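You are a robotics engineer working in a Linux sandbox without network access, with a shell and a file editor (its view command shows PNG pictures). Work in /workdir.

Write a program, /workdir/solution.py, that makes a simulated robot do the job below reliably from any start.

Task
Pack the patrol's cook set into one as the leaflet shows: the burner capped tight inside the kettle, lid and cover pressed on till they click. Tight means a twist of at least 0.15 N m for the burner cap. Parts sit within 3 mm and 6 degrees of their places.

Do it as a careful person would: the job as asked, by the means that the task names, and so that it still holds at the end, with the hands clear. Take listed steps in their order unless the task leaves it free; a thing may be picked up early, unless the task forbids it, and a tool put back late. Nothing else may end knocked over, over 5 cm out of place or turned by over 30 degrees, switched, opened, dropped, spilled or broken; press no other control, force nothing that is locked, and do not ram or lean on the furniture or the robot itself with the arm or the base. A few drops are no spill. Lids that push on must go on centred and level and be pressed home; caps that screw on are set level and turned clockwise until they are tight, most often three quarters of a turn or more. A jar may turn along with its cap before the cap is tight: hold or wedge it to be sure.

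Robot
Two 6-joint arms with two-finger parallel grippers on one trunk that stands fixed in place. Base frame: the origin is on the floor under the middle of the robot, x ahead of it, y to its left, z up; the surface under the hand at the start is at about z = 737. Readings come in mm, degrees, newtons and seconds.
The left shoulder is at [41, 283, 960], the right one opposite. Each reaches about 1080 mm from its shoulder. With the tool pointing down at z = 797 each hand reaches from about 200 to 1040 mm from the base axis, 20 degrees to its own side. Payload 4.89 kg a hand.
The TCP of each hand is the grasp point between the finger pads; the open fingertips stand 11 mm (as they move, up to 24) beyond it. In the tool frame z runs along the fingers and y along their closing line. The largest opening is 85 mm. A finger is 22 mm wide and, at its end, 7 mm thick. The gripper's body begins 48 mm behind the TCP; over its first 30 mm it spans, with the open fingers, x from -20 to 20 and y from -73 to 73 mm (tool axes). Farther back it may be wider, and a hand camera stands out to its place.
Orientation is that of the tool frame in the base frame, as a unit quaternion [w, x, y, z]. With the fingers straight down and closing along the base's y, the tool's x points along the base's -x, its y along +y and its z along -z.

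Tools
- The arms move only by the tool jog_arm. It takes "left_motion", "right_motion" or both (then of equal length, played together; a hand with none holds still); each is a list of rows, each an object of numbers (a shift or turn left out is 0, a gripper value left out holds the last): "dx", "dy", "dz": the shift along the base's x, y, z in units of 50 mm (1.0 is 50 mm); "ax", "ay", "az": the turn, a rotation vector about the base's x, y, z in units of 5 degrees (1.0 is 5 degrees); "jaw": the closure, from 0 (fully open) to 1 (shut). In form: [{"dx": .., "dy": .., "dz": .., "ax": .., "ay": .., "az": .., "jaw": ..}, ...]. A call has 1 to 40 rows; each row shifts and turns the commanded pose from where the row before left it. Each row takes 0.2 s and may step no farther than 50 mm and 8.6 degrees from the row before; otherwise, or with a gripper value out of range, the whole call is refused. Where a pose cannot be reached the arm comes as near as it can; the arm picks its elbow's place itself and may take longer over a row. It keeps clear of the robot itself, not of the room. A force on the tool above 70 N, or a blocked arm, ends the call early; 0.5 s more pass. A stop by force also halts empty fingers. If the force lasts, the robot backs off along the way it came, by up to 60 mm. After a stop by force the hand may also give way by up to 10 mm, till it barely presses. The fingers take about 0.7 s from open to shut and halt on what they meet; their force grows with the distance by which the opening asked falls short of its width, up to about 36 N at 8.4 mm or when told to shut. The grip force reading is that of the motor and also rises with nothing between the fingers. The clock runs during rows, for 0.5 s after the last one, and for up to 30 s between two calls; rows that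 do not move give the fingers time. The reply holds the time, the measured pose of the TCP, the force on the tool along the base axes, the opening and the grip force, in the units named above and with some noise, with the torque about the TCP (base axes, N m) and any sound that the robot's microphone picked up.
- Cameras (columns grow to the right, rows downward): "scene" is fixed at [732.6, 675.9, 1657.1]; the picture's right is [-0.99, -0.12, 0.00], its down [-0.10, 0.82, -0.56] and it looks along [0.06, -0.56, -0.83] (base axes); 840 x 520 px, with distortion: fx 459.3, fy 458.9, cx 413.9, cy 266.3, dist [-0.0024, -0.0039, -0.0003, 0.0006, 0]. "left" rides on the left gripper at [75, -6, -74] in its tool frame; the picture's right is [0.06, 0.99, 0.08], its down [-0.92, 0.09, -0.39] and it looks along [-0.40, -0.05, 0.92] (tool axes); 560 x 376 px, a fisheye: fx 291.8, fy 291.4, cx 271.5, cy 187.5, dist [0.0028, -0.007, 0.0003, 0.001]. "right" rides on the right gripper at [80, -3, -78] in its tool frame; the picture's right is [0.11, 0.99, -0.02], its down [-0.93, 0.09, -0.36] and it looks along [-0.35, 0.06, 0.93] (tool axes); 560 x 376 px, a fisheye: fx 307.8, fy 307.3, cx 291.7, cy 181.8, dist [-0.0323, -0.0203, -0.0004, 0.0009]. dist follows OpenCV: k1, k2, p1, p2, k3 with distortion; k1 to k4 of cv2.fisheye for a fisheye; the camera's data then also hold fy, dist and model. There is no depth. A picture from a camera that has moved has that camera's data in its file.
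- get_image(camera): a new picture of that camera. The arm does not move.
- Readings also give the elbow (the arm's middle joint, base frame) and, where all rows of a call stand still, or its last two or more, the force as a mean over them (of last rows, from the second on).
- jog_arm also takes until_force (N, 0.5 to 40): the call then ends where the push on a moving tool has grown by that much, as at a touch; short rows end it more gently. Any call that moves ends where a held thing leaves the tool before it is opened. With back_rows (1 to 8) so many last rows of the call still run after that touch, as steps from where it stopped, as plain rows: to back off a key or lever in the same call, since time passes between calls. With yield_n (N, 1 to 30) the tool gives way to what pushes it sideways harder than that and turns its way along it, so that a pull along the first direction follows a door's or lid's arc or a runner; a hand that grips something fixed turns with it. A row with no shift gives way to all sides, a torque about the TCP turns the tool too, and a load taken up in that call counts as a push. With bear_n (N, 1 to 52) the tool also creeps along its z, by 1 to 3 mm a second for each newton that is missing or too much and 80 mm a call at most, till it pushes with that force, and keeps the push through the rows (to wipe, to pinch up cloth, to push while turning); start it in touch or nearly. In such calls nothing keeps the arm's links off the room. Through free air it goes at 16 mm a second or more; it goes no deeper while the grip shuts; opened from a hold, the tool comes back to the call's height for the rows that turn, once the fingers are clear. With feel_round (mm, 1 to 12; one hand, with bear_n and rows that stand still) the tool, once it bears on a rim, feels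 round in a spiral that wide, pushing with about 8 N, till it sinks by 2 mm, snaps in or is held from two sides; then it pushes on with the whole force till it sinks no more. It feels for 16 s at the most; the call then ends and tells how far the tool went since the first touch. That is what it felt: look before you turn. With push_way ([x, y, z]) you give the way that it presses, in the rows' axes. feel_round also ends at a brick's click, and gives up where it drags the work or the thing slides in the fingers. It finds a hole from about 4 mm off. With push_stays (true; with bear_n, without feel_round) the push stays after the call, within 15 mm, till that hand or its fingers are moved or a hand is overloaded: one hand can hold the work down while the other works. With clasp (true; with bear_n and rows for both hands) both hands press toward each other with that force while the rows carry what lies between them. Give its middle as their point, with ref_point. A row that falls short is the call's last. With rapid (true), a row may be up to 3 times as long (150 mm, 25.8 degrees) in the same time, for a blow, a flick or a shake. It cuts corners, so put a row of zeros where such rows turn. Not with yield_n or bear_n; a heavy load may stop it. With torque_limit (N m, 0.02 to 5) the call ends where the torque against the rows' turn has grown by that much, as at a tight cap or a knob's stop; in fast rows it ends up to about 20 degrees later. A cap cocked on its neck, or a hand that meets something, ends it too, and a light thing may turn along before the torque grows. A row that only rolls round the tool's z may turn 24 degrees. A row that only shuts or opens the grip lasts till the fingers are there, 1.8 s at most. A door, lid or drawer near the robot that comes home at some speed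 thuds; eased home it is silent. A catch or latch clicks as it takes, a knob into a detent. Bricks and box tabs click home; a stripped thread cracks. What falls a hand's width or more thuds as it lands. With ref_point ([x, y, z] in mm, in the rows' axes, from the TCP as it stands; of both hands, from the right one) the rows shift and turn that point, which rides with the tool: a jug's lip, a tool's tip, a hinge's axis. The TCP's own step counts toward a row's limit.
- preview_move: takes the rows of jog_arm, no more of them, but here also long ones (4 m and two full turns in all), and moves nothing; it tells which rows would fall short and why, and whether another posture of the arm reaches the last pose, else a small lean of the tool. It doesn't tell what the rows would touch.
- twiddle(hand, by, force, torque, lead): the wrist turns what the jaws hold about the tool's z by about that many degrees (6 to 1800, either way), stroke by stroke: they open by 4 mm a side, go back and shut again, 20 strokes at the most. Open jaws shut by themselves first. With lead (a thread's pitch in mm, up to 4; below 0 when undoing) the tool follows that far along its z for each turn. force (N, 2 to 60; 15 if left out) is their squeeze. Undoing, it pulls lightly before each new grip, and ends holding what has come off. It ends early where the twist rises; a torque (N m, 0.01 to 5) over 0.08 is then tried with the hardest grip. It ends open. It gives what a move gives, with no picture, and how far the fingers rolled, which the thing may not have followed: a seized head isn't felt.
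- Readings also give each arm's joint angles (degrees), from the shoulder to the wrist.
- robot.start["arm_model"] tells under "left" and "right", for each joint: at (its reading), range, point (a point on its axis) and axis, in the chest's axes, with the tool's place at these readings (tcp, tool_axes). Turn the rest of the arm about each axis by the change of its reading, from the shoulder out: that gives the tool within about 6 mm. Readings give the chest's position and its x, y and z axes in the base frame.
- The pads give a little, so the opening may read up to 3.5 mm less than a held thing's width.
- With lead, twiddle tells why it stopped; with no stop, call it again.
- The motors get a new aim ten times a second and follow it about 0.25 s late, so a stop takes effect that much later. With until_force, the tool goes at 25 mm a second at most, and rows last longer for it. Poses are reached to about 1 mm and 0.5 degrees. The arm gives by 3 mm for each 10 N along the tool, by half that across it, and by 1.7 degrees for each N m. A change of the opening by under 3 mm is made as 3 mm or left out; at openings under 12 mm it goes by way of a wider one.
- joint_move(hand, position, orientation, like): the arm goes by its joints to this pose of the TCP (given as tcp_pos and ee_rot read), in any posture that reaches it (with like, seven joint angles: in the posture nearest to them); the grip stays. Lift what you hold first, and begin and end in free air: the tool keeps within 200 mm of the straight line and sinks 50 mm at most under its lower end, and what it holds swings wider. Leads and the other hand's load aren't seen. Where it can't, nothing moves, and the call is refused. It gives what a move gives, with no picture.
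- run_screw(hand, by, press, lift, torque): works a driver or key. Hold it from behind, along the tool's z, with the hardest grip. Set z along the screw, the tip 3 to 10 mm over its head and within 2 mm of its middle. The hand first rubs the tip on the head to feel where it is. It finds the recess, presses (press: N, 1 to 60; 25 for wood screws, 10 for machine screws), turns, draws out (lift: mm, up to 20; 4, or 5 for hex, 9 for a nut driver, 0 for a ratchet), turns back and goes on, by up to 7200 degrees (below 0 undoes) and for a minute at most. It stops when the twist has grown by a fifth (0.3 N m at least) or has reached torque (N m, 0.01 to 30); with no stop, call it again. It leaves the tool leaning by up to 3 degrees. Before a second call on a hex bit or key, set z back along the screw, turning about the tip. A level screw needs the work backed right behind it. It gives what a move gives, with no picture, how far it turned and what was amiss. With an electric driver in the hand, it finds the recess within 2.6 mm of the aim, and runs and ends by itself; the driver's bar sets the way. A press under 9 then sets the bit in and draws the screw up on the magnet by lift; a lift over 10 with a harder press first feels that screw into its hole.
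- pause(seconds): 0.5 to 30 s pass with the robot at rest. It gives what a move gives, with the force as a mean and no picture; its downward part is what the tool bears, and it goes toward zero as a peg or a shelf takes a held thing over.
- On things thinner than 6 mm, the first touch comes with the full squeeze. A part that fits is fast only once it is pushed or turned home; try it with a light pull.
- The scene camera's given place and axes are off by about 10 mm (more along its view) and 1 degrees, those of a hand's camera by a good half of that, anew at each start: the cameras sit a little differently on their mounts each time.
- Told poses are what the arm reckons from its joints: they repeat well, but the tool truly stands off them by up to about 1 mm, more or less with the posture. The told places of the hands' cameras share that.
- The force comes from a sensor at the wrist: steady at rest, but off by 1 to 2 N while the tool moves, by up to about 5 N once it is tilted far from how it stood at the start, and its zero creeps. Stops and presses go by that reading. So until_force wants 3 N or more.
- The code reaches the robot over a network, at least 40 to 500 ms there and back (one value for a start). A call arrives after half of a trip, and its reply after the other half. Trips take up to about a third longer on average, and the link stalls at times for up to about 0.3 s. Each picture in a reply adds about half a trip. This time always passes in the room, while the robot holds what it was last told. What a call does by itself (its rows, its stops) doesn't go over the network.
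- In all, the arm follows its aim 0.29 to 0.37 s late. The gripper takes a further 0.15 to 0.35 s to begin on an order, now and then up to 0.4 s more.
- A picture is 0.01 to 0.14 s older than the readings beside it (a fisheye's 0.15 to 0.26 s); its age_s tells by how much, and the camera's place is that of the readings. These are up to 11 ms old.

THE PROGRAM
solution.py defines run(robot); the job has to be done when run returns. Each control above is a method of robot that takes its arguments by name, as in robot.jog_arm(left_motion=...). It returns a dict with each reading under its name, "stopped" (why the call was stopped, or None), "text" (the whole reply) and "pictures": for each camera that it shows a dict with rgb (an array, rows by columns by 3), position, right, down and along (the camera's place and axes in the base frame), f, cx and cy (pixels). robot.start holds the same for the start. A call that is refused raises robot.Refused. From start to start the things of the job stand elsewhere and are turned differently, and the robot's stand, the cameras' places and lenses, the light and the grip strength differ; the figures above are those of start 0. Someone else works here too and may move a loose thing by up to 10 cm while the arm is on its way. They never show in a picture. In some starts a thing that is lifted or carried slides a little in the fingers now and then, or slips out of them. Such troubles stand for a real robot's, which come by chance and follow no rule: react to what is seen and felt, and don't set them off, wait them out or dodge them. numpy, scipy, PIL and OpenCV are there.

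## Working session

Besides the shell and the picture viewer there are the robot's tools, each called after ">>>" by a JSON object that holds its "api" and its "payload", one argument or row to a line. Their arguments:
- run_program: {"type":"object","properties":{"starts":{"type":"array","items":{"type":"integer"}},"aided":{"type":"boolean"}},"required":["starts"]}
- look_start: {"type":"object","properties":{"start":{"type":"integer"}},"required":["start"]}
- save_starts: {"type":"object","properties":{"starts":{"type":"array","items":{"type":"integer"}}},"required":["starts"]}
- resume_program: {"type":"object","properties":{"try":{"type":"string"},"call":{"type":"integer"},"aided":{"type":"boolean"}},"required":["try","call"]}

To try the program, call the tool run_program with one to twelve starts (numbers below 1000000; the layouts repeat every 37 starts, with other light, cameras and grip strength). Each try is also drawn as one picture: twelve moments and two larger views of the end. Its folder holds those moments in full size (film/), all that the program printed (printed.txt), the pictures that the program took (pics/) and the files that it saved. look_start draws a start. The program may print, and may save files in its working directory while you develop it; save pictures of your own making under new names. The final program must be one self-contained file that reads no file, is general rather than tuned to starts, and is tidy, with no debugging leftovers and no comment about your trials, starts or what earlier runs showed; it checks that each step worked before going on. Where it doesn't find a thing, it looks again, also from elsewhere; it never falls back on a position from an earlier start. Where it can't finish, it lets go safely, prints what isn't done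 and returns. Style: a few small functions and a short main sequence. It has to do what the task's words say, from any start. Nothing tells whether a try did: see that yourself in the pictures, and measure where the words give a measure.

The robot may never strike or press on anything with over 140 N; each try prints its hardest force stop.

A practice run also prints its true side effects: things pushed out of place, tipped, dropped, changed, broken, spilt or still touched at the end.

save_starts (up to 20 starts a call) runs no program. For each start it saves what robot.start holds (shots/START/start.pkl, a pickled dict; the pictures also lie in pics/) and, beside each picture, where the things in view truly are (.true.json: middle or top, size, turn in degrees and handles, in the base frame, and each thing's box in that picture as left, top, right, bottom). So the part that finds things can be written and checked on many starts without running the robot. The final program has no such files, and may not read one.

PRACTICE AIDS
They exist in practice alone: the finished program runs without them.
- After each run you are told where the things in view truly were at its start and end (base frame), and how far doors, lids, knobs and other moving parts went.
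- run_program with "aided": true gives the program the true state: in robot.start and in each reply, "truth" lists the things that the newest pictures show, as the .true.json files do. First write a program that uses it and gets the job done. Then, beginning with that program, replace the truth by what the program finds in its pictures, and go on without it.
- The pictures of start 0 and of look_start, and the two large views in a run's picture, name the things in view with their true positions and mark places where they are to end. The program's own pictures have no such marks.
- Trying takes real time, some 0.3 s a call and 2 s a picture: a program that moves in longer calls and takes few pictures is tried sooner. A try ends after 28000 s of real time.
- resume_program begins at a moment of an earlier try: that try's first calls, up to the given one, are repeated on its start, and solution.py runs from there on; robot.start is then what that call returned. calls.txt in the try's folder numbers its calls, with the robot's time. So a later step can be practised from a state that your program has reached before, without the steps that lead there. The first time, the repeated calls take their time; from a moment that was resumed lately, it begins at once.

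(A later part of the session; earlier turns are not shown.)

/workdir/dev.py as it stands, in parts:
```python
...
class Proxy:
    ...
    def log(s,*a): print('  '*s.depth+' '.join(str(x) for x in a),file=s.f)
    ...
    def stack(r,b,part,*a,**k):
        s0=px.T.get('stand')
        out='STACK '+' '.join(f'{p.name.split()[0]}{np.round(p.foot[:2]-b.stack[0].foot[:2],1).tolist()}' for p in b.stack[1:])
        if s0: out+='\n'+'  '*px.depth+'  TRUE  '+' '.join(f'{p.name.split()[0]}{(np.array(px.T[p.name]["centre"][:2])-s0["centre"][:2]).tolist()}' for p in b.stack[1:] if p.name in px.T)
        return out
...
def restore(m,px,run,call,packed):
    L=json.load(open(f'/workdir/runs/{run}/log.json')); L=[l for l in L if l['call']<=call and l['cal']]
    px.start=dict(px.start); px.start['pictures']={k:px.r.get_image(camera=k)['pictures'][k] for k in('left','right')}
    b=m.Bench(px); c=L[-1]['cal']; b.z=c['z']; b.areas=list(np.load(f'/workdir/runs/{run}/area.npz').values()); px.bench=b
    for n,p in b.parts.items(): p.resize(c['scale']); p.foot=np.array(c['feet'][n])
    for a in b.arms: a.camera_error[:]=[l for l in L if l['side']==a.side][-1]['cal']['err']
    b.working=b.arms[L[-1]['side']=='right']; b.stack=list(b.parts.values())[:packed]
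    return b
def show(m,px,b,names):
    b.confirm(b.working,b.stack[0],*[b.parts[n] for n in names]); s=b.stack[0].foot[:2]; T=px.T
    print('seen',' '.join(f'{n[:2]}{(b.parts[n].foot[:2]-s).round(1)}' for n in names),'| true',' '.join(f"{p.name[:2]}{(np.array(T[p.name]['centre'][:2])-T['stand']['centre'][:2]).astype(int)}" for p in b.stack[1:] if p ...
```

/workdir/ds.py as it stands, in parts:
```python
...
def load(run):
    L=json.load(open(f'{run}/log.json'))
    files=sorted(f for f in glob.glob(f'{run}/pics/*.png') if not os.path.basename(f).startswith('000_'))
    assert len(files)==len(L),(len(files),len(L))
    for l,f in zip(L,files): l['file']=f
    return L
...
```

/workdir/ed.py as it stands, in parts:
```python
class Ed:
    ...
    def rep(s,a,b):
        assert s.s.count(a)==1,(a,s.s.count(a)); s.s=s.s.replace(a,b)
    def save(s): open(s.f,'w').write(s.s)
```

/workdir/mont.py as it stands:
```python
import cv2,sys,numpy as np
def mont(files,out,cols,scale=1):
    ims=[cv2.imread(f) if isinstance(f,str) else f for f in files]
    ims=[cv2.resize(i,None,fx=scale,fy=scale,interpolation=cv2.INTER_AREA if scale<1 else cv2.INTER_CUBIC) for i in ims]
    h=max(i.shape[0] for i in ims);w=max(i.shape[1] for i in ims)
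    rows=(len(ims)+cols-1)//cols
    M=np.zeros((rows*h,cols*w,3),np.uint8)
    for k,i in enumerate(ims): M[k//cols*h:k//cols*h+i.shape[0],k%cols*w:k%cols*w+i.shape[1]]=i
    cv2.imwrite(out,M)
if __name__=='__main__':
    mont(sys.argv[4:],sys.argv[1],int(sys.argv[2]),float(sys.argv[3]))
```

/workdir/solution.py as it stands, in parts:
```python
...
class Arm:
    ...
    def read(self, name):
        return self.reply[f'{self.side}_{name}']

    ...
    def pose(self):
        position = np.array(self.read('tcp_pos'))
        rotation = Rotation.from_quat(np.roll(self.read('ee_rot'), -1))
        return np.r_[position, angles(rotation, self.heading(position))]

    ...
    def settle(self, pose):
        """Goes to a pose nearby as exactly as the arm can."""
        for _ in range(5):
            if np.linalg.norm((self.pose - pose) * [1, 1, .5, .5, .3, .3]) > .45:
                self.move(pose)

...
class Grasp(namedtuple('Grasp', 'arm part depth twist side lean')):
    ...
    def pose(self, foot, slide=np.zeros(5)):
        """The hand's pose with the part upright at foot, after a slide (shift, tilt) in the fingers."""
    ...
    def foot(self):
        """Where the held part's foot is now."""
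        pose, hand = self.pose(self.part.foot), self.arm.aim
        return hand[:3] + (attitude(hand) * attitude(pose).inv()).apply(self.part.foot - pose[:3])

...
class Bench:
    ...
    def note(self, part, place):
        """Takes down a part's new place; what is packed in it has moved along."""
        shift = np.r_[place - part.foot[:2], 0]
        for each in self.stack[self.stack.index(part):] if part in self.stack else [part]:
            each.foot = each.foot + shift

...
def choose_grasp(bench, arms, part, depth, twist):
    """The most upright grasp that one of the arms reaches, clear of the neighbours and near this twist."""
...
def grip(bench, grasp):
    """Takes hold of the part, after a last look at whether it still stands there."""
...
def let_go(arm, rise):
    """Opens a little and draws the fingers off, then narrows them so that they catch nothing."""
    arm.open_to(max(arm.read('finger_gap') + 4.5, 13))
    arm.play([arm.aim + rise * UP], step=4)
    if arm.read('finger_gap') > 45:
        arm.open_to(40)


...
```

View /workdir/v/m.png

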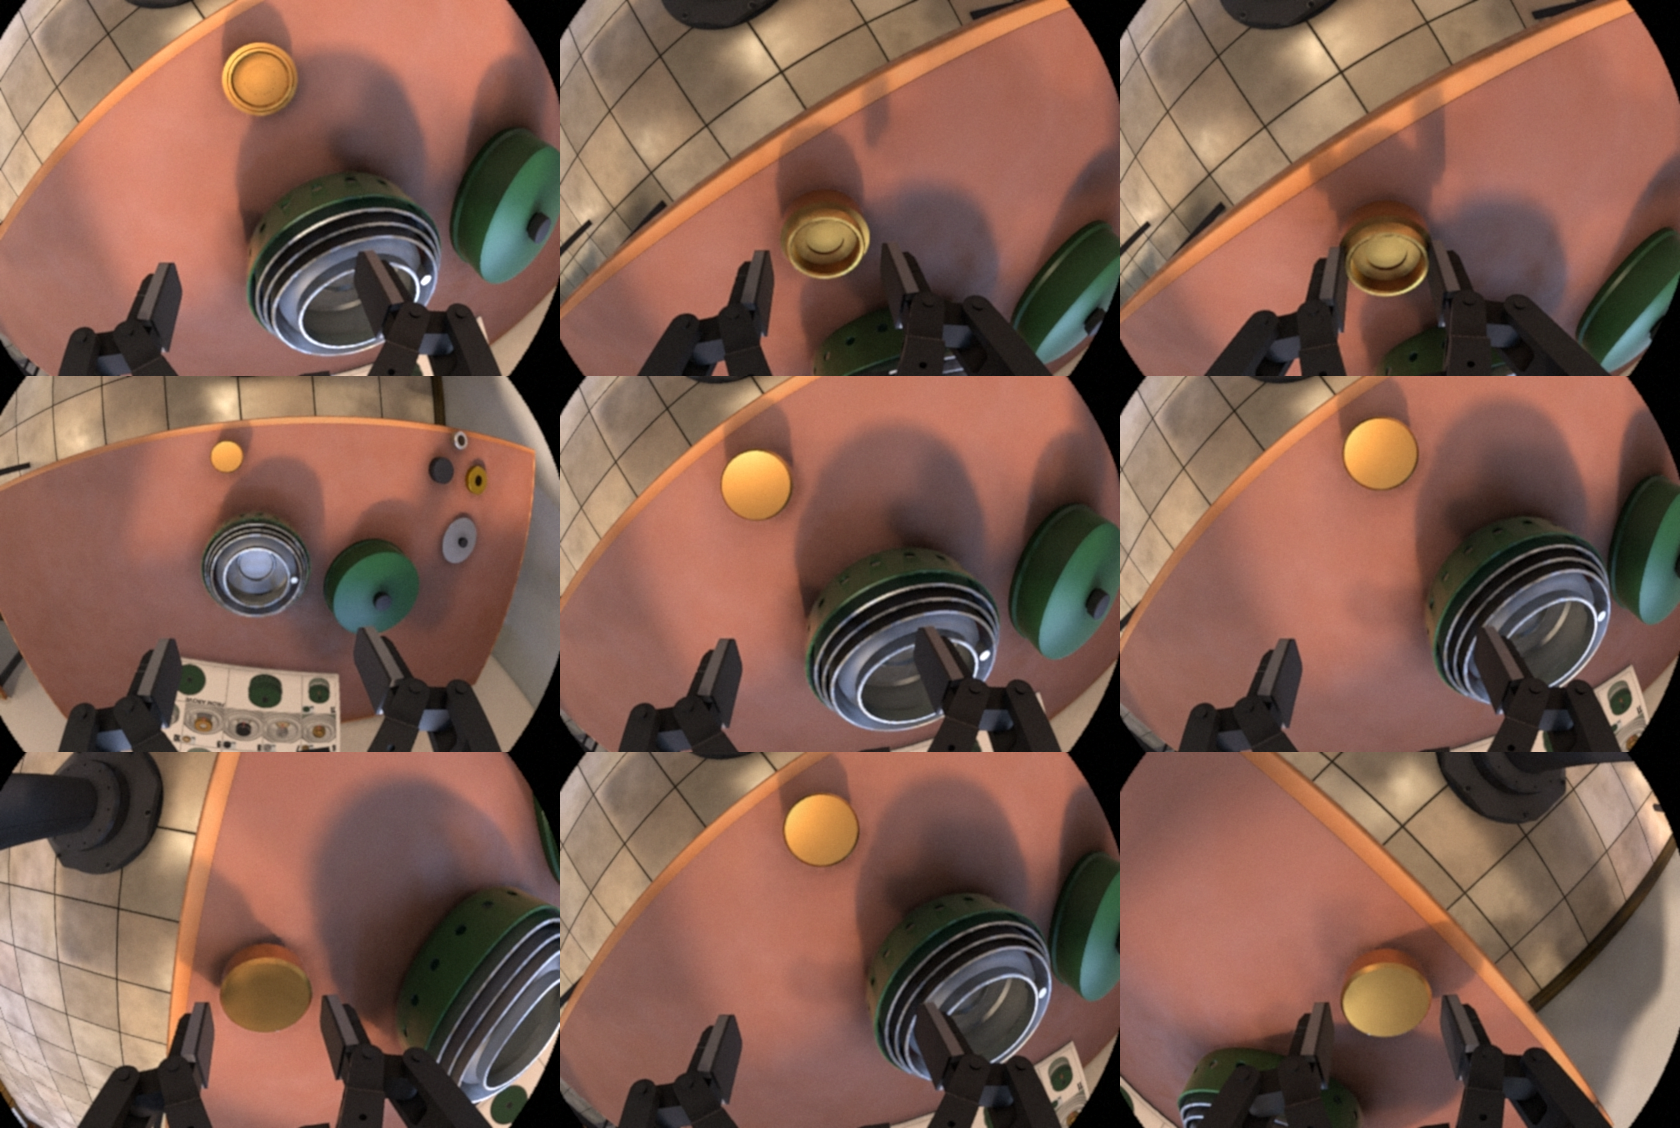

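```bash
cd /workdir && for d in runs/0*; do if grep -q "left the tool\|slipped" $d/printed.txt 2>/dev/null; then echo "$d: $(grep "left the tool\|slipped" $d/printed.txt | sed 's/the held thing left the tool.*//' | tr '\n' '|' | cut -c1-150) => $(grep -c Stopped $d/printed.txt) $(grep Stopped $d/printed.txt | cut -c1-110)"; fi; done; ls runs | wc -l; cat t_slip.py | head -60
```

```text
runs/013_start11:     397.4 left [727.4, 134.8, 869.6] [-0.1, -0.1, -0.4] stopped in row 15 (left hand): | => 0 
runs/014_start0:     477.4 right [752.2, -19.1, 821.8] [0.1, -0.3, -0.1] stopped in row 5 (right hand): |    580.5 right [754.6, -19.4, 819.5] [0.3, 0.2, 0.1] stopped  => 0 
runs/018_start113: 395s #197 burner: stopped in row 4 (right hand): | => 0 
runs/018_start115: 545s #260 flame ring: stopped in row 13 (left hand): |935s #449 cover: stopped in row 19 (right hand): | => 0 
runs/019_start119: 667s #284 flame ring: stopped in row 18 (left hand): | => 1 782s #339 Stopped: not found upright on the table: flame ring. Not packed: flame ring, cap, simmer ring, lid, 
runs/020_start116: 793.7 [681.6, 31.2, 824.7] [-0.1, 0.8, 1.6] [-0.08, 0.01, 0.0] 21.6 stopped in row 9 (left hand): | => 0 
runs/021_start119: 298s #112 large billy: stopped in row 5 (left hand): | => 0 
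runs/021_start123: 456s #215 burner: stopped in row 6 (left hand): | => 0 
runs/024_start129: 226s #84 stand: stopped in row 8 (right hand): |469s #195 small billy: stopped in row 5 (right hand): | => 0 
runs/025_start127: 289s #126 medium billy: stopped in row 8 (right hand): | => 0 
runs/025_start130: 723s #330 simmer ring: stopped in row 11 (left hand): | => 0 
runs/025_start133: 803s #387 simmer ring: stopped in row 13 (left hand): | => 0 
runs/026_start135: 448s #203 kettle: stopped in row 5 (right hand): | => 0 
runs/026_start139: 939s #359 simmer ring: stopped in row 15 (left hand): | => 0 
runs/027_start141: 482s #194 kettle: stopped in row 5 (right hand): | => 0 
runs/027_start144: 201s #68 stand: stopped in row 12 (right hand): |519s #204 small billy: stopped in row 7 (right hand): | => 0 
runs/028_start151: simmer ring: stopped in row 27 (left hand): | => 0 
runs/030_start126: 302s #136 small billy: stopped in row 6 (left hand): | => 0 
runs/030_start144: 808s #339 simmer ring: stopped in row 16 (left hand): | => 0 
runs/031_start159: kettle: stopped in row 14 (left hand): | => 0 
runs/031_start163: cover: stopped in row 8 (left hand): | => 0 
runs/031_start165: cover: stopped in row 7 (left hand): | => 0 
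runs/035_start167: burner: stopped in row 7 (left hand): | => 1 Stopped: the burner would not go to its place. Not packed: burner, flame ring, cap, simmer ring, lid, cover.
runs/035_start173: kettle: stopped in row 15 (right hand): | => 0 
runs/035_start175: burner: stopped in row 13 (left hand): | => 0 
runs/035_start177: medium billy: stopped in row 12 (right hand): | => 0 
107
import sys,glob,json,re,numpy as np
for d in sorted(glob.glob('runs/0*')):
    try: M=json.load(open(d+'/moves.json')); L=json.load(open(d+'/log.json'))
    except Exception: continue
    for i,x in enumerate(M):
        if x['stopped'] and 'left the tool' in x['stopped']:
            a=[l for l in L if l['call']<x['call']][-1]; n=re.search(r'<([a-z ]+) \[',a['ctx'][-1])[1]
            b=[l for l in L if l['call']>x['call'] and n in l['seen']]
            p0=np.array(a['truth'][n]['centre']); s=np.array(a['truth']['stand']['centre']); h0=np.array(M[i-1]['tcp']); h=np.array(x['tcp'])
            t=b[0]['truth'][n] if b else None
            print(d[5:],n.ljust(13),re.search(r'row \d+',x['stopped'])[0],'of',len(x['rows']),'hand moved %.0f up %.0f'%(np.linalg.norm((h-h0)[:2]),(h-h0)[2]),'of %.0f'%np.linalg.norm((s-p0)[:2]), t and 'landed %.0f from start, %.0f from stand, tilt %s'%(np.linalg.norm((t['centre']-p0)[:2]),np.linalg.norm((t['centre']-s)[:2]),t['tilt']))
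```

```bash
cd /workdir && python3 t_slip.py; python3 - <<'E'
import json
L=json.load(open('runs/019_start119/log.json'))
for l in L:
    if l['call']>278 and 'flame ring' in l['seen']: print(l['call'],l['truth']['flame ring'])
E
cat exp/harness.py; cat ed.py; cat ds.py | head -30
```

```text
018_start113 burner        row 4 of 16 hand moved 1 up 69 of 125 landed 2 from start, 124 from stand, tilt 0
018_start114 cap           row 3 of 5 hand moved 0 up 7 of 0 landed 2 from start, 2 from stand, tilt 0
018_start115 flame ring    row 13 of 26 hand moved 153 up 94 of 361 landed 123 from start, 238 from stand, tilt 0
018_start115 cap           row 3 of 5 hand moved 1 up 5 of 1 landed 1 from start, 1 from stand, tilt 0
018_start115 cap           row 3 of 5 hand moved 1 up 6 of 2 landed 1 from start, 2 from stand, tilt 0
018_start115 cover         row 19 of 27 hand moved 366 up 7 of 1 landed 329 from start, 330 from stand, tilt 0
019_start119 flame ring    row 18 of 21 hand moved 151 up 54 of 270 landed 182 from start, 260 from stand, tilt 90
021_start119 large billy   row 5 of 27 hand moved 15 up 64 of 369 landed 7 from start, 373 from stand, tilt 0
021_start119 cap           row 3 of 5 hand moved 0 up 7 of 1 landed 0 from start, 1 from stand, tilt 0
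021_start119 cap           row 9 of 9 hand moved 1 up 2 of 1 landed 1 from start, 2 from stand, tilt 0
021_start123 burner        row 6 of 33 hand moved 94 up 15 of 436 landed 46 from start, 400 from stand, tilt 0
022_start124 cap           row 8 of 8 hand moved 2 up 2 of 4 landed 4 from start, 2 from stand, tilt 0
024_start126 cap           row 4 of 5 hand moved 0 up 7 of 1 landed 1 from start, 0 from stand, tilt 0
024_start127 stand         row 3 of 4 hand moved 0 up 3 of 0 landed 0 from start, 0 from stand, tilt 0
024_start128 cap           row 7 of 7 hand moved 2 up 2 of 6 landed 7 from start, 7 from stand, tilt 0
024_start129 stand         row 8 of 13 hand moved 61 up 30 of 0 landed 41 from start, 41 from stand, tilt 0
024_start129 small billy   row 5 of 22 hand moved 50 up 24 of 305 landed 1 from start, 304 from stand, tilt 0
024_start129 flame ring    row 5 of 10 hand moved 0 up -1 of 1 landed 7 from start, 6 from stand, tilt 0
025_start127 medium billy  row 8 of 31 hand moved 84 up 72 of 372 landed 32 from start, 353 from stand, tilt 0
025_start130 simmer ring   row 11 of 35 hand moved 186 up 16 of 458 landed 137 from start, 331 from stand, tilt 0
025_start132 cap           row 4 of 5 hand moved 0 up 6 of 1 landed 1 from start, 2 from stand, tilt 0
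025_start133 simmer ring   row 13 of 35 hand moved 179 up 15 of 367 landed 139 from start, 305 from stand, tilt 0
026_start134 cap           row 5 of 5 hand moved 0 up 1 of 2 landed 1 from start, 1 from stand, tilt 0
026_start135 kettle        row 5 of 32 hand moved 55 up 36 of 449 landed 20 from start, 469 from stand, tilt 0
026_start136 cap           row 4 of 5 hand moved 0 up 6 of 1 landed 0 from start, 1 from stand, tilt 0
026_start139 simmer ring   row 15 of 32 hand moved 268 up 16 of 450 landed 220 from start, 230 from stand, tilt 0
027_start141 kettle        row 5 of 26 hand moved 48 up 35 of 370 landed 10 from start, 379 from stand, tilt 0
027_start142 cap           row 4 of 5 hand moved 0 up 6 of 5 landed 7 from start, 4 from stand, tilt 0
027_start144 stand         row 12 of 12 hand moved 54 up 104 of 0 landed 51 from start, 51 from stand, tilt 0
027_start144 small billy   row 7 of 21 hand moved 56 up 63 of 258 landed 19 from start, 239 from stand, tilt 0
027_start144 cap           row 4 of 5 hand moved 1 up 6 of 4 landed 6 from start, 2 from stand, tilt 0
027_start145 cap           row 4 of 5 hand moved 0 up 6 of 3 landed 2 from start, 2 from stand, tilt 0
027_start146 cap           row 7 of 7 hand moved 2 up 2 of 7 landed 2 from start, 5 from stand, tilt 0
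029_start149 cap           row 8 of 8 hand moved 2 up 5 of 7 landed 6 from start, 3 from stand, tilt 0
030_start126 small billy   row 6 of 21 hand moved 1 up 108 of 235 landed 40 from start, 203 from stand, tilt 0
030_start133 cap           row 5 of 5 hand moved 1 up 1 of 1 landed 1 from start, 0 from stand, tilt 0
030_start133 cap           row 3 of 5 hand moved 0 up 6 of 0 landed 1 from start, 1 from stand, tilt 0
030_start144 cap           row 4 of 4 hand moved 0 up 1 of 5 landed 2 from start, 3 from stand, tilt 0
030_start144 simmer ring   row 16 of 32 hand moved 255 up 28 of 419 landed 233 from start, 200 from stand, tilt 0
030_start149 cap           row 3 of 3 hand moved 1 up 2 of 6 landed 3 from start, 4 from stand, tilt 0
279 {'name': 'flame ring', 'centre': [944.0, 18.0, 757.0], 'size': [32.0, 30.0, 17.0], 'yaw': -62.0, 'tilt': 0, 'foot_top_z': [749.0, 766.0]}
282 {'name': 'flame ring', 'centre': [944.0, 18.0, 757.0], 'size': [32.0, 30.0, 17.0], 'yaw': -62.0, 'tilt': 0, 'foot_top_z': [749.0, 766.0]}
288 {'name': 'flame ring', 'centre': [810.0, 141.0, 764.0], 'size': [32.0, 30.0, 17.0], 'yaw': -90.0, 'tilt': 90, 'foot_top_z': [742.0, 786.0]}
290 {'name': 'flame ring', 'centre': [810.0, 141.0, 764.0], 'size': [32.0, 30.0, 17.0], 'yaw': -90.0, 'tilt': 90, 'foot_top_z': [742.0, 786.0]}
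292 {'name': 'flame ring', 'centre': [810.0, 141.0, 764.0], 'size': [32.0, 30.0, 17.0], 'yaw': -90.0, 'tilt': 90, 'foot_top_z': [742.0, 786.0]}
294 {'name': 'flame ring', 'centre': [810.0, 141.0, 764.0], 'size': [32.0, 30.0, 17.0], 'yaw': -90.0, 'tilt': 90, 'foot_top_z': [742.0, 786.0]}
296 {'name': 'flame ring', 'centre': [810.0, 141.0, 764.0], 'size': [32.0, 30.0, 17.0], 'yaw': -90.0, 'tilt': 90, 'foot_top_z': [742.0, 786.0]}
298 {'name': 'flame ring', 'centre': [810.0, 141.0, 764.0], 'size': [32.0, 30.0, 17.0], 'yaw': -90.0, 'tilt': 90, 'foot_top_z': [742.0, 786.0]}
300 {'name': 'flame ring', 'centre': [810.0, 141.0, 764.0], 'size': [32.0, 30.0, 17.0], 'yaw': -90.0, 'tilt': 90, 'foot_top_z': [742.0, 786.0]}
303 {'name': 'flame ring', 'centre': [810.0, 141.0, 764.0], 'size': [32.0, 30.0, 17.0], 'yaw': -90.0, 'tilt': 90, 'foot_top_z': [742.0, 786.0]}
305 {'name': 'flame ring', 'centre': [810.0, 141.0, 764.0], 'size': [32.0, 30.0, 17.0], 'yaw': -90.0, 'tilt': 90, 'foot_top_z': [742.0, 786.0]}
307 {'name': 'flame ring', 'centre': [810.0, 141.0, 764.0], 'size': [32.0, 30.0, 17.0], 'yaw': -90.0, 'tilt': 90, 'foot_top_z': [742.0, 786.0]}
309 {'name': 'flame ring', 'centre': [810.0, 141.0, 764.0], 'size': [32.0, 30.0, 17.0], 'yaw': -90.0, 'tilt': 90, 'foot_top_z': [742.0, 786.0]}
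311 {'name': 'flame ring', 'centre': [810.0, 141.0, 764.0], 'size': [32.0, 30.0, 17.0], 'yaw': -90.0, 'tilt': 90, 'foot_top_z': [742.0, 786.0]}
313 {'name': 'flame ring', 'centre': [810.0, 141.0, 764.0], 'size': [32.0, 30.0, 17.0], 'yaw': -90.0, 'tilt': 90, 'foot_top_z': [742.0, 786.0]}
316 {'name': 'flame ring', 'centre': [810.0, 141.0, 764.0], 'size': [32.0, 30.0, 17.0], 'yaw': -90.0, 'tilt': 90, 'foot_top_z': [742.0, 786.0]}
318 {'name': 'flame ring', 'centre': [810.0, 141.0, 764.0], 'size': [32.0, 30.0, 17.0], 'yaw': -90.0, 'tilt': 90, 'foot_top_z': [742.0, 786.0]}
320 {'name': 'flame ring', 'centre': [810.0, 141.0, 764.0], 'size': [32.0, 30.0, 17.0], 'yaw': -90.0, 'tilt': 90, 'foot_top_z': [742.0, 786.0]}
322 {'name': 'flame ring', 'centre': [810.0, 141.0, 764.0], 'size': [32.0, 30.0, 17.0], 'yaw': -90.0, 'tilt': 90, 'foot_top_z': [742.0, 786.0]}
324 {'name': 'flame ring', 'centre': [810.0, 141.0, 764.0], 'size': [32.0, 30.0, 17.0], 'yaw': -90.0, 'tilt': 90, 'foot_top_z': [742.0, 786.0]}
326 {'name': 'flame ring', 'centre': [810.0, 141.0, 764.0], 'size': [32.0, 30.0, 17.0], 'yaw': -90.0, 'tilt': 90, 'foot_top_z': [742.0, 786.0]}
329 {'name': 'flame ring', 'centre': [810.0, 141.0, 764.0], 'size': [32.0, 30.0, 17.0], 'yaw': -90.0, 'tilt': 90, 'foot_top_z': [742.0, 786.0]}
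331 {'name': 'flame ring', 'centre': [810.0, 141.0, 764.0], 'size': [32.0, 30.0, 17.0], 'yaw': -90.0, 'tilt': 90, 'foot_top_z': [742.0, 786.0]}
333 {'name': 'flame ring', 'centre': [810.0, 141.0, 764.0], 'size': [32.0, 30.0, 17.0], 'yaw': -90.0, 'tilt': 90, 'foot_top_z': [742.0, 786.0]}
335 {'name': 'flame ring', 'centre': [810.0, 141.0, 764.0], 'size': [32.0, 30.0, 17.0], 'yaw': -90.0, 'tilt': 90, 'foot_top_z': [742.0, 786.0]}
337 {'name': 'flame ring', 'centre': [810.0, 141.0, 764.0], 'size': [32.0, 30.0, 17.0], 'yaw': -90.0, 'tilt': 90, 'foot_top_z': [742.0, 786.0]}
339 {'name': 'flame ring', 'centre': [810.0, 141.0, 764.0], 'size': [32.0, 30.0, 17.0], 'yaw': -90.0, 'tilt': 90, 'foot_top_z': [742.0, 786.0]}
import sys
sys.path.insert(0,'/workdir')
import dev
def run(robot): dev.run(robot)
class Ed:
    def __init__(s,f='/workdir/main.py'): s.f=f; s.s=open(f).read()
    def sub(s,a,b,new):
        i=s.s.index(a); j=s.s.index(b,i); s.s=s.s[:i]+new+s.s[j:]
    def rep(s,a,b):
        assert s.s.count(a)==1,(a,s.s.count(a)); s.s=s.s.replace(a,b)
    def save(s): open(s.f,'w').write(s.s)
import json,glob,os,numpy as np,cv2
def load(run):
    L=json.load(open(f'{run}/log.json'))
    files=sorted(f for f in glob.glob(f'{run}/pics/*.png') if not os.path.basename(f).startswith('000_'))
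    assert len(files)==len(L),(len(files),len(L))
    for l,f in zip(L,files): l['file']=f
    return L
def pic(l):
    f=l['file'] if isinstance(l,dict) else l
    d=json.load(open(f[:-4]+'.json')); d['rgb']=cv2.imread(f)[:,:,::-1].copy(); return d
```

View /workdir/runs/019_start119/film.png

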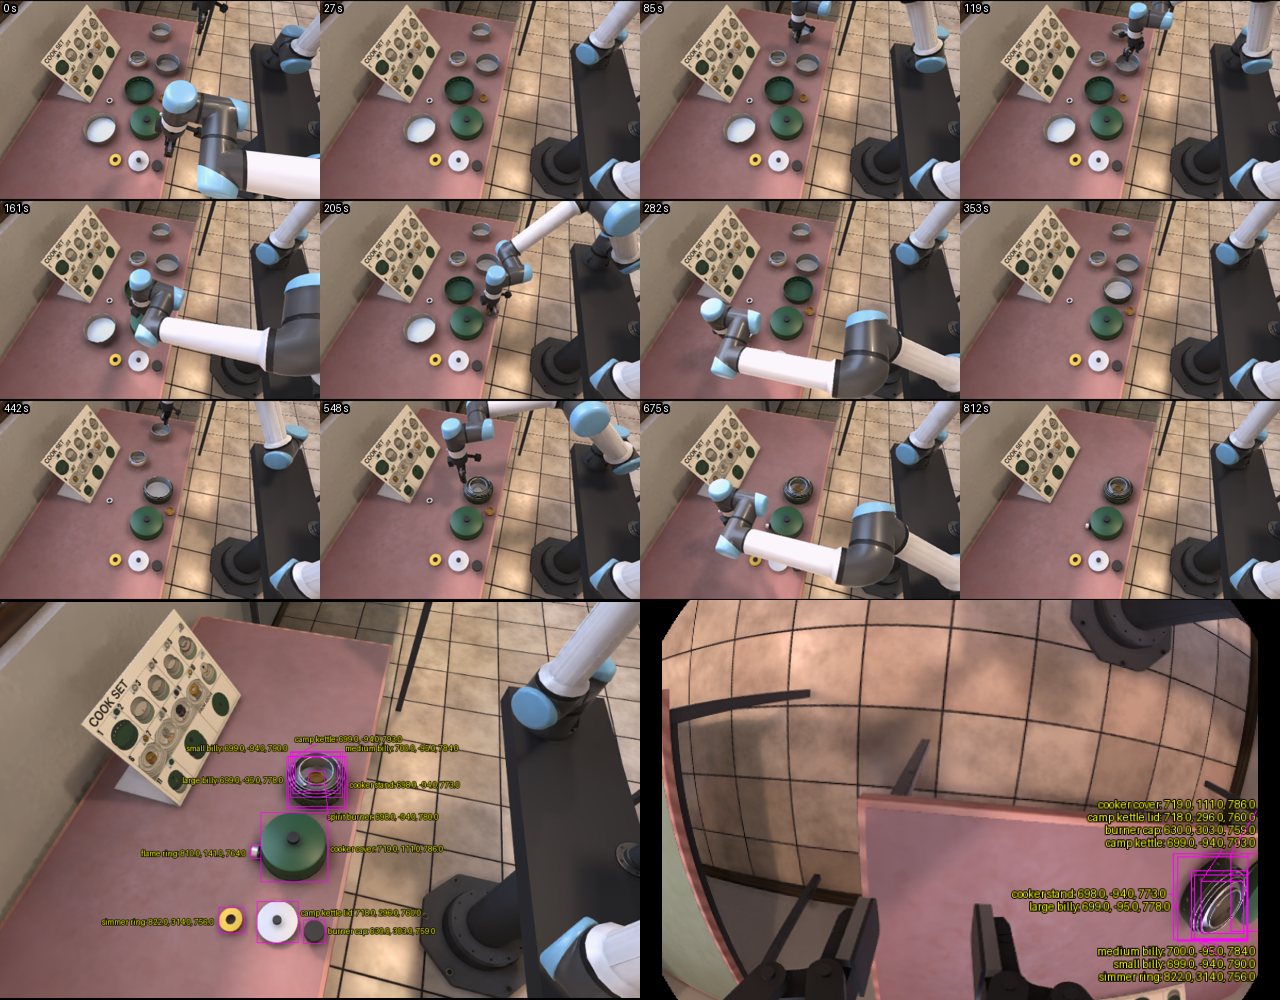

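```bash
cd /workdir && cat t_when.py && for r in 035_start175 035_start176 031_start156; do echo == $r; python3 t_when.py $r 2>&1 | tail -32; done
```

```text
import sys,glob,os,json,pickle,numpy as np,cv2,main as m
from dataclasses import replace
from ds import pic
d='runs/'+sys.argv[1]
F=sorted((f for f in glob.glob(d+'/pics/*.png') if not os.path.basename(f).startswith('000_')),key=lambda f:int(os.path.basename(f).split('_')[0]))
class Rb: start=pickle.load(open('shots/0/start.pkl','rb'))
b=m.Bench(Rb); V=lambda f: m.View(pic(f),b.arms['right' in os.path.basename(f)].camera_error)
views=[V(f) for f in F[:12]]; P=b.parts; parts=list(P.values())
dis=[P[n] for n in('stand','cover','lid','simmer ring','flame ring')]
miss=b.find(views,dis,slack=4); b.calibrate(views,[p for p in dis if p not in miss],10,(8,8,6,6,4,4,3,2,2)); b.find(views,parts)
b.calibrate(views+[V(f) for f in F[12:22]],parts,10,(10,8,6,4,3,2,2,1.5,1.5,1,1))
pos=[np.array(json.load(open(f[:-4]+'.json'))['position']) for f in F]; end=pos[-1]
def loc(v,n,at,span=8):
    p=P[n]; p.foot=np.r_[at[:2],b.z+p.seat]
    if n=='stand': return m.locate(v.filtered(p.tint),replace(p,rings=[(*max(p.rings)[:2],-1)],tint=m.ANY),span)
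    return m.locate(v,replace(p,rings=p.rims),span)
for f,p in zip(F,pos):
    if m.apart(p,end)<30 and 235<p[2]-b.z<275:
        v=V(f); o,s=loc(v,'stand',p,15); print(os.path.basename(f),o.round(1),round(s,2),*[f'{n[:2]}{(r[0]-o).round(1)} {r[1]:.2f}' for n in('large billy','medium billy','small billy','kettle') for r in [loc(v,n,o,4.5)] if r[1]>.15])
== 035_start175
109_left.png [795.7  -4.5] 0.81 la[-2.8 -0.6] 0.17
131_left.png [795.5  -4.5] 0.72 la[-0.   0.8] 0.68 me[-1.8 -2. ] 0.37 sm[-2.6 -4.9] 0.32 ke[2.8 1.1] 0.19
133_left.png [795.9  -4.6] 0.71 la[-0.   0.8] 0.68 me[-3.6 -0.8] 0.37 sm[-2.7 -5.1] 0.31 ke[3.  0.9] 0.19
139_right.png [796.2  -4.3] 0.77 la[-0.1  0.9] 0.61 me[-1.6 -1.4] 0.37 sm[ 4.8 -2.3] 0.33 ke[ 5.8 -2.4] 0.19
160_right.png [796.1  -4.4] 0.76 la[-0.3  0.9] 0.48 me[ 1.2 -0. ] 0.68 sm[0.2 2.6] 0.34 ke[3.3 2.1] 0.37
162_right.png [796.   -4.3] 0.77 la[-0.2  0.9] 0.46 me[1.2 0. ] 0.66 sm[ 0.2 -4.9] 0.37 ke[4.9 1.7] 0.31
177_right.png [795.8  -4.4] 0.76 la[-0.2  0.9] 0.44 me[0.3 0. ] 0.66 sm[-0.8 -4.9] 0.38 ke[4.1 2. ] 0.32
182_right.png [796.2  -4.5] 0.76 la[-0.1  0.9] 0.43 me[0.3 0. ] 0.64 sm[-0.9 -4.7] 0.37 ke[4.2 1.8] 0.32
199_right.png [796.   -4.6] 0.76 la[-0.2  1. ] 0.39 me[ 3. -0.] 0.41 sm[ 0.2 -1.2] 0.62 ke[-1.9 -1.7] 0.28
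202_right.png [796.   -4.3] 0.75 la[-0.2  0.9] 0.45 me[3.4 0.9] 0.43 sm[ 0.2 -1.3] 0.60 ke[0.5 0. ] 0.31
220_right.png [795.9  -4.2] 0.76 la[-0.1  1. ] 0.49 me[ 2.  -1.3] 0.47 sm[-1.1  0.2] 0.59 ke[-0.3  1.2] 0.32
224_right.png [796.   -4.2] 0.76 la[-0.2  0.9] 0.51 me[ 2.3 -1. ] 0.48 sm[-1.2  0.1] 0.61 ke[-0.6  1.1] 0.32
247_right.png [796.2  -4.4] 0.75 la[-0.2  0.9] 0.48 me[ 1.8 -1.2] 0.52 sm[-1.4  0.2] 0.73 ke[-0.8 -0.5] 0.75
476_left.png [795.7  -4.7] 0.72 la[-0.1  0.8] 0.52 me[ 0.9 -0.5] 0.56 sm[ 0.6 -3.3] 0.72 ke[ 0.6 -6.1] 0.55
489_left.png [795.9  -4.7] 0.72 la[-0.1  0.9] 0.42 me[ 2.4 -2.5] 0.45 sm[-0.1 -0.3] 0.72 ke[-0.5 -2.2] 0.79
564_left.png [795.6  -4.7] 0.69 la[-0.2  0.9] 0.47 me[ 0.4 -3.3] 0.46 sm[-0.1 -0. ] 0.74 ke[ 0.8 -2.2] 0.37
566_left.png [795.8  -4.7] 0.72 la[-0.1  0.9] 0.45 me[3.  2.1] 0.46 sm[-0. -0.] 0.74 ke[ 0.7 -2.1] 0.37
583_left.png [795.7  -4.8] 0.73 la[-0.1  0.9] 0.45 me[1.1 0.2] 0.49 sm[-1.2  1.4] 0.72 ke[-0.3  0.3] 0.37
587_left.png [795.4  -4.8] 0.71 la[-0.1  0.9] 0.43 me[1.1 0.3] 0.51 sm[-1.2  1.4] 0.72 ke[-0.2  0.3] 0.36
== 035_start176
076_right.png [783.6  27.6] 0.79 la[ 4.4 -2.2] 0.21
103_right.png [783.8  27.7] 0.64 la[ 0.8 -0.3] 0.63 me[-3.1  0.3] 0.40 sm[-3.1  5.3] 0.30 ke[ 0.8 -1.3] 0.17
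105_right.png [783.6  27.6] 0.67 la[ 0.9 -0.4] 0.62 me[ 0.1 -4.1] 0.41 sm[-2.9  5.2] 0.29 ke[-0.7  0.9] 0.16
111_left.png [784.   27.9] 0.67 la[ 0.8 -0.4] 0.57 me[-0.8 -2.9] 0.37 sm[-4.8 -2.1] 0.34 ke[2.7 5. ] 0.24
128_left.png [783.8  27.7] 0.66 la[ 0.7 -0.4] 0.39 me[ 0.9 -0.1] 0.62 sm[-0.4 -2.4] 0.32 ke[ 3.2 -0.1] 0.41
130_left.png [783.9  27.9] 0.67 la[ 0.7 -0.3] 0.41 me[ 0.9 -0.1] 0.59 sm[-0.7 -3.1] 0.35 ke[4.6 1. ] 0.39
136_right.png [783.7  27.5] 0.67 la[ 0.8 -0.2] 0.46 me[ 0.9 -0. ] 0.61 sm[-0.3 -3.6] 0.40 ke[4.9 2.1] 0.32
160_right.png [783.8  27.6] 0.67 la[ 0.7 -0.2] 0.47 me[3.4 2.3] 0.41 sm[0.4 0.2] 0.59 ke[-0.8  1.9] 0.28
162_right.png [783.7  27.4] 0.66 la[ 0.8 -0.2] 0.48 me[-1.7 -3.4] 0.41 sm[0.4 0.2] 0.58 ke[0.9 2. ] 0.31
168_left.png [783.9  28. ] 0.66 la[ 0.7 -0.4] 0.46 me[3.4 2.1] 0.42 sm[0.3 0. ] 0.56 ke[ 0.3 -0.9] 0.27
194_left.png [784.  28.] 0.64 la[ 0.7 -0.3] 0.44 me[ 4.4 -0.6] 0.45 sm[0.4 0.2] 0.73 ke[ 0.6 -0.8] 0.76
319_left.png [783.6  28. ] 0.65 la[ 0.5 -0.7] 0.39 me[ 4.3 -0.1] 0.40 sm[ 0.7 -1.7] 0.74 ke[ 0.6 -3.4] 0.78
337_left.png [783.8  27.9] 0.66 la[ 0.5 -0.6] 0.38 me[3.1 1.4] 0.44 sm[-0.9  0.5] 0.73 ke[-1.2 -0.9] 0.79
421_left.png [783.8  27.8] 0.67 la[ 0.5 -0.6] 0.38 me[3.4 1.4] 0.45 sm[-0.5  0.4] 0.71 ke[-0.6 -1.2] 0.34
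423_left.png [783.6  27.7] 0.65 la[ 0.5 -0.6] 0.37 me[3.5 1.3] 0.44 sm[-0.4  0.4] 0.70 ke[-0.5 -1.2] 0.35
440_left.png [783.9  28. ] 0.66 la[ 0.5 -0.6] 0.38 me[ 0.3 -1.2] 0.45 sm[0.3 1.7] 0.74 ke[ 0.5 -0.3] 0.35
445_right.png [783.5  27.2] 0.68 la[ 0.5 -0.5] 0.50 me[4.3 1.5] 0.46 sm[0.4 1.7] 0.74 ke[ 0.6 -0.1] 0.37
== 031_start156
082_right.png [799.2 -74.1] 0.77
106_left.png [780.3 -57.7] 0.75 la[-2.3  1.5] 0.19
134_left.png [780.1 -57.6] 0.54 la[ 1.3 -0.3] 0.66 me[-1.  -2.3] 0.35 sm[-4.5  1.3] 0.32 ke[2.6 5.6] 0.17
136_left.png [779.9 -57.8] 0.53 la[ 1.3 -0.3] 0.67 me[-1.2 -2.3] 0.35 sm[-4.3  2.6] 0.31 ke[2.7 1.5] 0.18
145_left.png [779.9 -57.8] 0.59 la[ 0.1 -0.2] 0.68 me[-2.4 -2.1] 0.34 sm[0.3 6. ] 0.26 ke[2.  1.5] 0.17
151_right.png [779.8 -57.5] 0.64 la[ 0.1 -0.2] 0.65 me[-0.2  2.5] 0.35 sm[0.6 5.1] 0.28 ke[4.3 3.8] 0.22
168_right.png [779.9 -57.4] 0.6 la[-0.1 -0.2] 0.45 me[ 1.  -0.2] 0.66 sm[-0.5  1.8] 0.31 ke[ 3.3 -0.8] 0.34
170_right.png [779.8 -57.3] 0.62 la[-0.1 -0.2] 0.45 me[ 0.9 -0.2] 0.65 sm[-0.5  2.2] 0.33 ke[ 4.4 -0.1] 0.32
175_right.png [779.8 -57.4] 0.6 la[-0.1 -0.1] 0.45 me[ 0.9 -0.2] 0.64 sm[-0.6  2.3] 0.32 ke[ 4.3 -0.2] 0.31
200_right.png [779.8 -57.4] 0.59 la[-0.2 -0.1] 0.50 me[ 2.8 -1.1] 0.44 sm[0.2 0.6] 0.63 ke[-2.4 -1.7] 0.28
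202_right.png [780.  -57.3] 0.6 la[-0.1 -0.2] 0.51 me[-2.7 -2.2] 0.45 sm[0.3 0.6] 0.65 ke[ 0.4 -0.4] 0.32
206_right.png [779.7 -57.2] 0.61 la[-0.  -0.2] 0.50 me[-2.7 -2. ] 0.46 sm[0.4 0.6] 0.66 ke[ 0.4 -0.4] 0.32
224_right.png [779.8 -57.4] 0.61 la[ 0.  -0.2] 0.50 me[ 3.2 -1.4] 0.45 sm[0.4 0.7] 0.73 ke[1.3 0.5] 0.76
236_right.png [779.9 -57.5] 0.58 la[-0.1 -0.2] 0.48 me[ 2.4 -2.4] 0.43 sm[0.8 0.7] 0.71 ke[0.7 0.3] 0.77
379_left.png [779.8 -57.7] 0.59 la[-0.4 -0.1] 0.54 me[ 3.5 -2.3] 0.44 sm[ 1.1 -0.7] 0.73 ke[ 1.1 -1.6] 0.79
391_left.png [779.8 -57.8] 0.61 la[-0.1 -0.2] 0.49 me[ 2.7 -2.1] 0.47 sm[-0.2 -0.1] 0.72 ke[-0.7 -0.6] 0.79
468_left.png [779.8 -57.7] 0.58 la[-0.4 -0.1] 0.49 me[ 2.9 -2.4] 0.44 sm[ 0.2 -0.4] 0.73 ke[ 2.3 -1.7] 0.36
470_left.png [779.6 -57.7] 0.58 la[-0.4 -0.1] 0.49 me[ 3.5 -0.3] 0.44 sm[ 0.2 -0.4] 0.73 ke[ 2.2 -1.7] 0.36
486_left.png [779.8 -57.7] 0.57 la[-0.3 -0.1] 0.44 me[ 0.6 -0.6] 0.52 sm[-1.7  1.4] 0.74 ke[0.2 1. ] 0.36
490_left.png [779.8 -57.5] 0.62 la[-0.1 -0.1] 0.45 me[ 0.5 -0.6] 0.52 sm[-1.7  1.5] 0.75 ke[0.3 0.9] 0.37
```

```bash
cd /workdir && cat exp/sq.py | head -30; cat > exp/nl.py <<'E'
import sys
sys.path.insert(0,'/workdir')
import dev, numpy as np
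def body(m,px):
    b=dev.restore(m,px,'030_start120',559,10); names=['large billy','small billy','lid']; lid=b.parts['lid']
    dev.show(m,px,b,names)
    for rise,shift in ((.7,[1.5,0]),(.7,[-1.5,0]),(2,[1.5,0]),(2,[-1.5,1.5]),(3,[0,-2]),(3,[-2,1]),(3,None)):
        shift=(b.stack[0].foot-lid.foot)[:2] if shift is None else np.array(shift,float)
        g=m.choose_grasp(b,b.arms,lid,lid.depth,0); m.grip(b,g); F=[g.arm.read('ft_force')[2]]
        for place in (np.r_[0,0,rise],np.r_[shift,rise],np.r_[shift,.7]):
            g.arm.settle(g.pose(lid.foot+place)); F.append(g.arm.read('ft_force')[2])
        m.let_go(g.arm,g.depth+3); b.note(lid,lid.foot[:2]+shift)
        print(rise,shift,F); dev.show(m,px,b,names)
def run(robot): dev.run(robot,body=body)
E
cp exp/nl.py solution.py
```

```text
import sys
sys.path.insert(0,'/workdir')
import dev, numpy as np
RUN,CALL='030_start120',559
def square(m,b,pot,off=(0,0),reach=11.5,sides=(0,180,90,270)):
    arm,mid=b.working,b.stack[0].foot[:2]+off
    for side in sides:
        out=np.r_[m.unit(arm.heading(mid)+side),0,0,0,0]
        pose=np.r_[mid,b.z+pot.seat+pot.height-4.5+m.fingertip(0),arm.heading(mid)+side%180,0,0]+(pot.radius+reach)*out
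        b.go(arm,pose+7*out+12*m.UP,gap=0); arm.settle(pose+7*out); arm.play([pose],step=1.5); f=arm.read('ft_force'); e=(arm.pose-pose)
        print('   ',pot.name[:2],side,'radial miss %.1f z %.1f'%(e@out,e[2]),f); arm.move(pose+7*out)
def body(m,px):
    b=dev.restore(m,px,RUN,CALL,10); N=['large billy','small billy','lid']; P=b.parts
    dev.show(m,px,b,N)
    for n in('large billy','medium billy','small billy'):
        square(m,b,P[n]); dev.show(m,px,b,N)
    print('disturb'); h=b.working.heading(b.stack[0].foot); print(m.unit(h))
    for n,s in(('large billy',0),('medium billy',90),('small billy',180)):
        square(m,b,P[n],reach=8.5,sides=[s]); dev.show(m,px,b,N)
    for n in('large billy','medium billy','small billy'):
        square(m,b,P[n]); dev.show(m,px,b,N)
def run(robot): dev.run(robot,body=body)
```

>>> {"api": "resume_program", "payload": {
  "try": "030_start120",
  "call": 559,
  "aided": true
}}

```text
start 120: the program ran to its end; ended at 1449 s after 106 calls; force stops 0; side effects: none; picture: runs/036_start120/film.png
truly, at the start (base frame, mm): cooker stand middle [915.0, -218.0, 765.0], turned -100.0 degrees; large billy middle [790.0, -14.0, 767.0], turned 174.0 degrees; medium billy middle [979.0, 17.0, 769.0], turned 173.0 degrees; small billy middle [797.0, -649.0, 770.0], turned -176.0 degrees; camp kettle middle [750.0, -435.0, 770.0], turned 171.0 degrees; spirit burner middle [939.0, 209.0, 754.0], turned -166.0 degrees; flame ring middle [757.0, -132.0, 750.0], turned 4.0 degrees; simmer ring middle [1046.0, -279.0, 748.0], turned 162.0 degrees; burner cap middle [843.0, 252.0, 751.0], turned -80.0 degrees; camp kettle lid middle [934.0, 332.0, 752.0], turned 25.0 degrees; cooker cover middle [942.0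, -450.0, 778.0], turned 11.0 degrees
truly, at the end (base frame, mm): cooker stand middle [793.0, 6.0, 765.0], turned -83.0 degrees; large billy middle [793.0, 4.0, 770.0], turned 176.0 degrees; medium billy middle [793.0, 5.0, 776.0], turned 170.0 degrees; small billy middle [795.0, 5.0, 781.0], turned -128.0 degrees; camp kettle middle [794.0, 5.0, 785.0], turned -157.0 degrees; camp kettle lid middle [794.0, 5.0, 819.0], turned 2.0 degrees; cooker cover middle [942.0, -450.0, 778.0], turned 11.0 degrees
seen la[-0.  -1.4] sm[ 1.3 -1.1] li[ 1.  -2.1] | true la[ 0 -2] me[ 1 -2] sm[ 2 -1] ke[ 1 -2] li[ 1 -2] stand [793.3   5.8]
0.7 [1.5 0. ] [0.3, 0.3, -1.1, -1.1]
seen la[ 0.  -1.3] sm[ 3.6 -1.1] li[ 2.9 -3. ] | true la[ 0 -2] me[ 1 -2] sm[ 4 -1] ke[ 3 -3] li[ 3 -3] stand [793.2   5.8]
0.7 [-1.5  0. ] [0.7, 0.7, 0.6, 0.6]
seen la[ 1.1 -1.1] sm[ 2.3 -0.9] li[ 1.4 -2.8] | true la[ 0 -2] me[ 0 -2] sm[ 2 -1] ke[ 2 -3] li[ 2 -3] stand [793.4   5.8]
2 [1.5 0. ] [0.1, -2.0, -3.1, -2.8]
seen la[ 1.1 -1.7] sm[ 2.4 -0.6] li[ 2.8 -3.2] | true la[ 0 -2] me[ 0 -1] sm[ 3 -1] ke[ 3 -3] li[ 3 -3] stand [793.5   5.8]
2 [-1.5  1.5] [0.4, -2.6, -2.7, -2.4]
seen la[ 1.2 -2.2] sm[ 2.7 -0.6] li[ 1.3 -0.9] | true la[ 0 -2] me[ 0 -1] sm[ 3 -1] ke[ 2 -1] li[ 2 -1] stand [793.6   5.6]
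3 [ 0. -2.] [0.3, -2.9, -2.5, -2.9]
seen la[-0.1 -1.4] sm[ 2.7 -0.7] li[ 1.8 -2.8] | true la[ 0 -2] me[ 0 -1] sm[ 3 -1] ke[ 2 -3] li[ 2 -3] stand [793.6   5.9]
3 [-2.  1.] [-0.4, -3.0, -2.7, -2.4]
seen la[ 0.8 -1.9] sm[ 2.2 -1. ] li[-0.1 -2.4] | true la[ 0 -2] me[ 0 -1] sm[ 2 -1] ke[ 0 -3] li[ 0 -3] stand [793.4   6. ]
3 [0.08 2.41] [-0.3, -3.0, -2.6, -2.7]
seen la[-0.1 -1.4] sm[ 2.3 -0.7] li[ 0.2 -0.2] | true la[ 0 -2] me[ 0 -1] sm[ 2 -1] ke[ 1 -1] li[ 1 -1] stand [793.5   5.8]
END calls 104 pictures 8 time 1449 cpu 2
```

```bash
cd /workdir && cp main.py solution.py && python3 - <<'E'
from ed import Ed
e=Ed()
e.rep('''    """Lifts a packed part a hair and sets it down shifted."""
    grip(bench, grasp)
    grasp.arm.settle(grasp.pose(grasp.part.foot + np.r_[shift, .7]))
''','''    """Lifts a packed part just clear and sets it down shifted."""
    rise = .7 if grasp.part.wall else 3
    grip(bench, grasp)
    for change in ([0, 0, rise], [*shift, rise], [*shift, .7]):
        grasp.arm.settle(grasp.pose(grasp.part.foot + change))
''')
e.save()
E
cp main.py exp/main_v7.py
for d in runs/030_* runs/029_*; do echo $d $(ls $d/area.npz 2>/dev/null| wc -l) $(grep -B6 -m1 "> pack(burner" $d/trace.txt | grep -o "#[0-9]*" | tail -1); done; python3 - <<'E'
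import pickle
s=pickle.load(open('/workdir/shots/0/start.pkl','rb')); print(s['arm_model']['left']['range'], s['arm_model']['left']['at'])
E
python3 mont.py v/m.png 5 .45 $(for d in runs/030_*; do echo $d/film/11_*.png; done)
```

```text
runs/030_start120 1
runs/030_start126 1
runs/030_start133 1
runs/030_start141 1
runs/030_start144 1
runs/030_start149 1
runs/029_start149 1
[[-170.0, 170.0], [-95.0, 112.0], [0.0, 0.0], [2.0, 164.0], [-66.0, 273.0], [-170.0, 170.0], [-175.0, 175.0]] [8.05, 18.09, 0.0, 79.78, 97.9, 90.01, 8.07]
```

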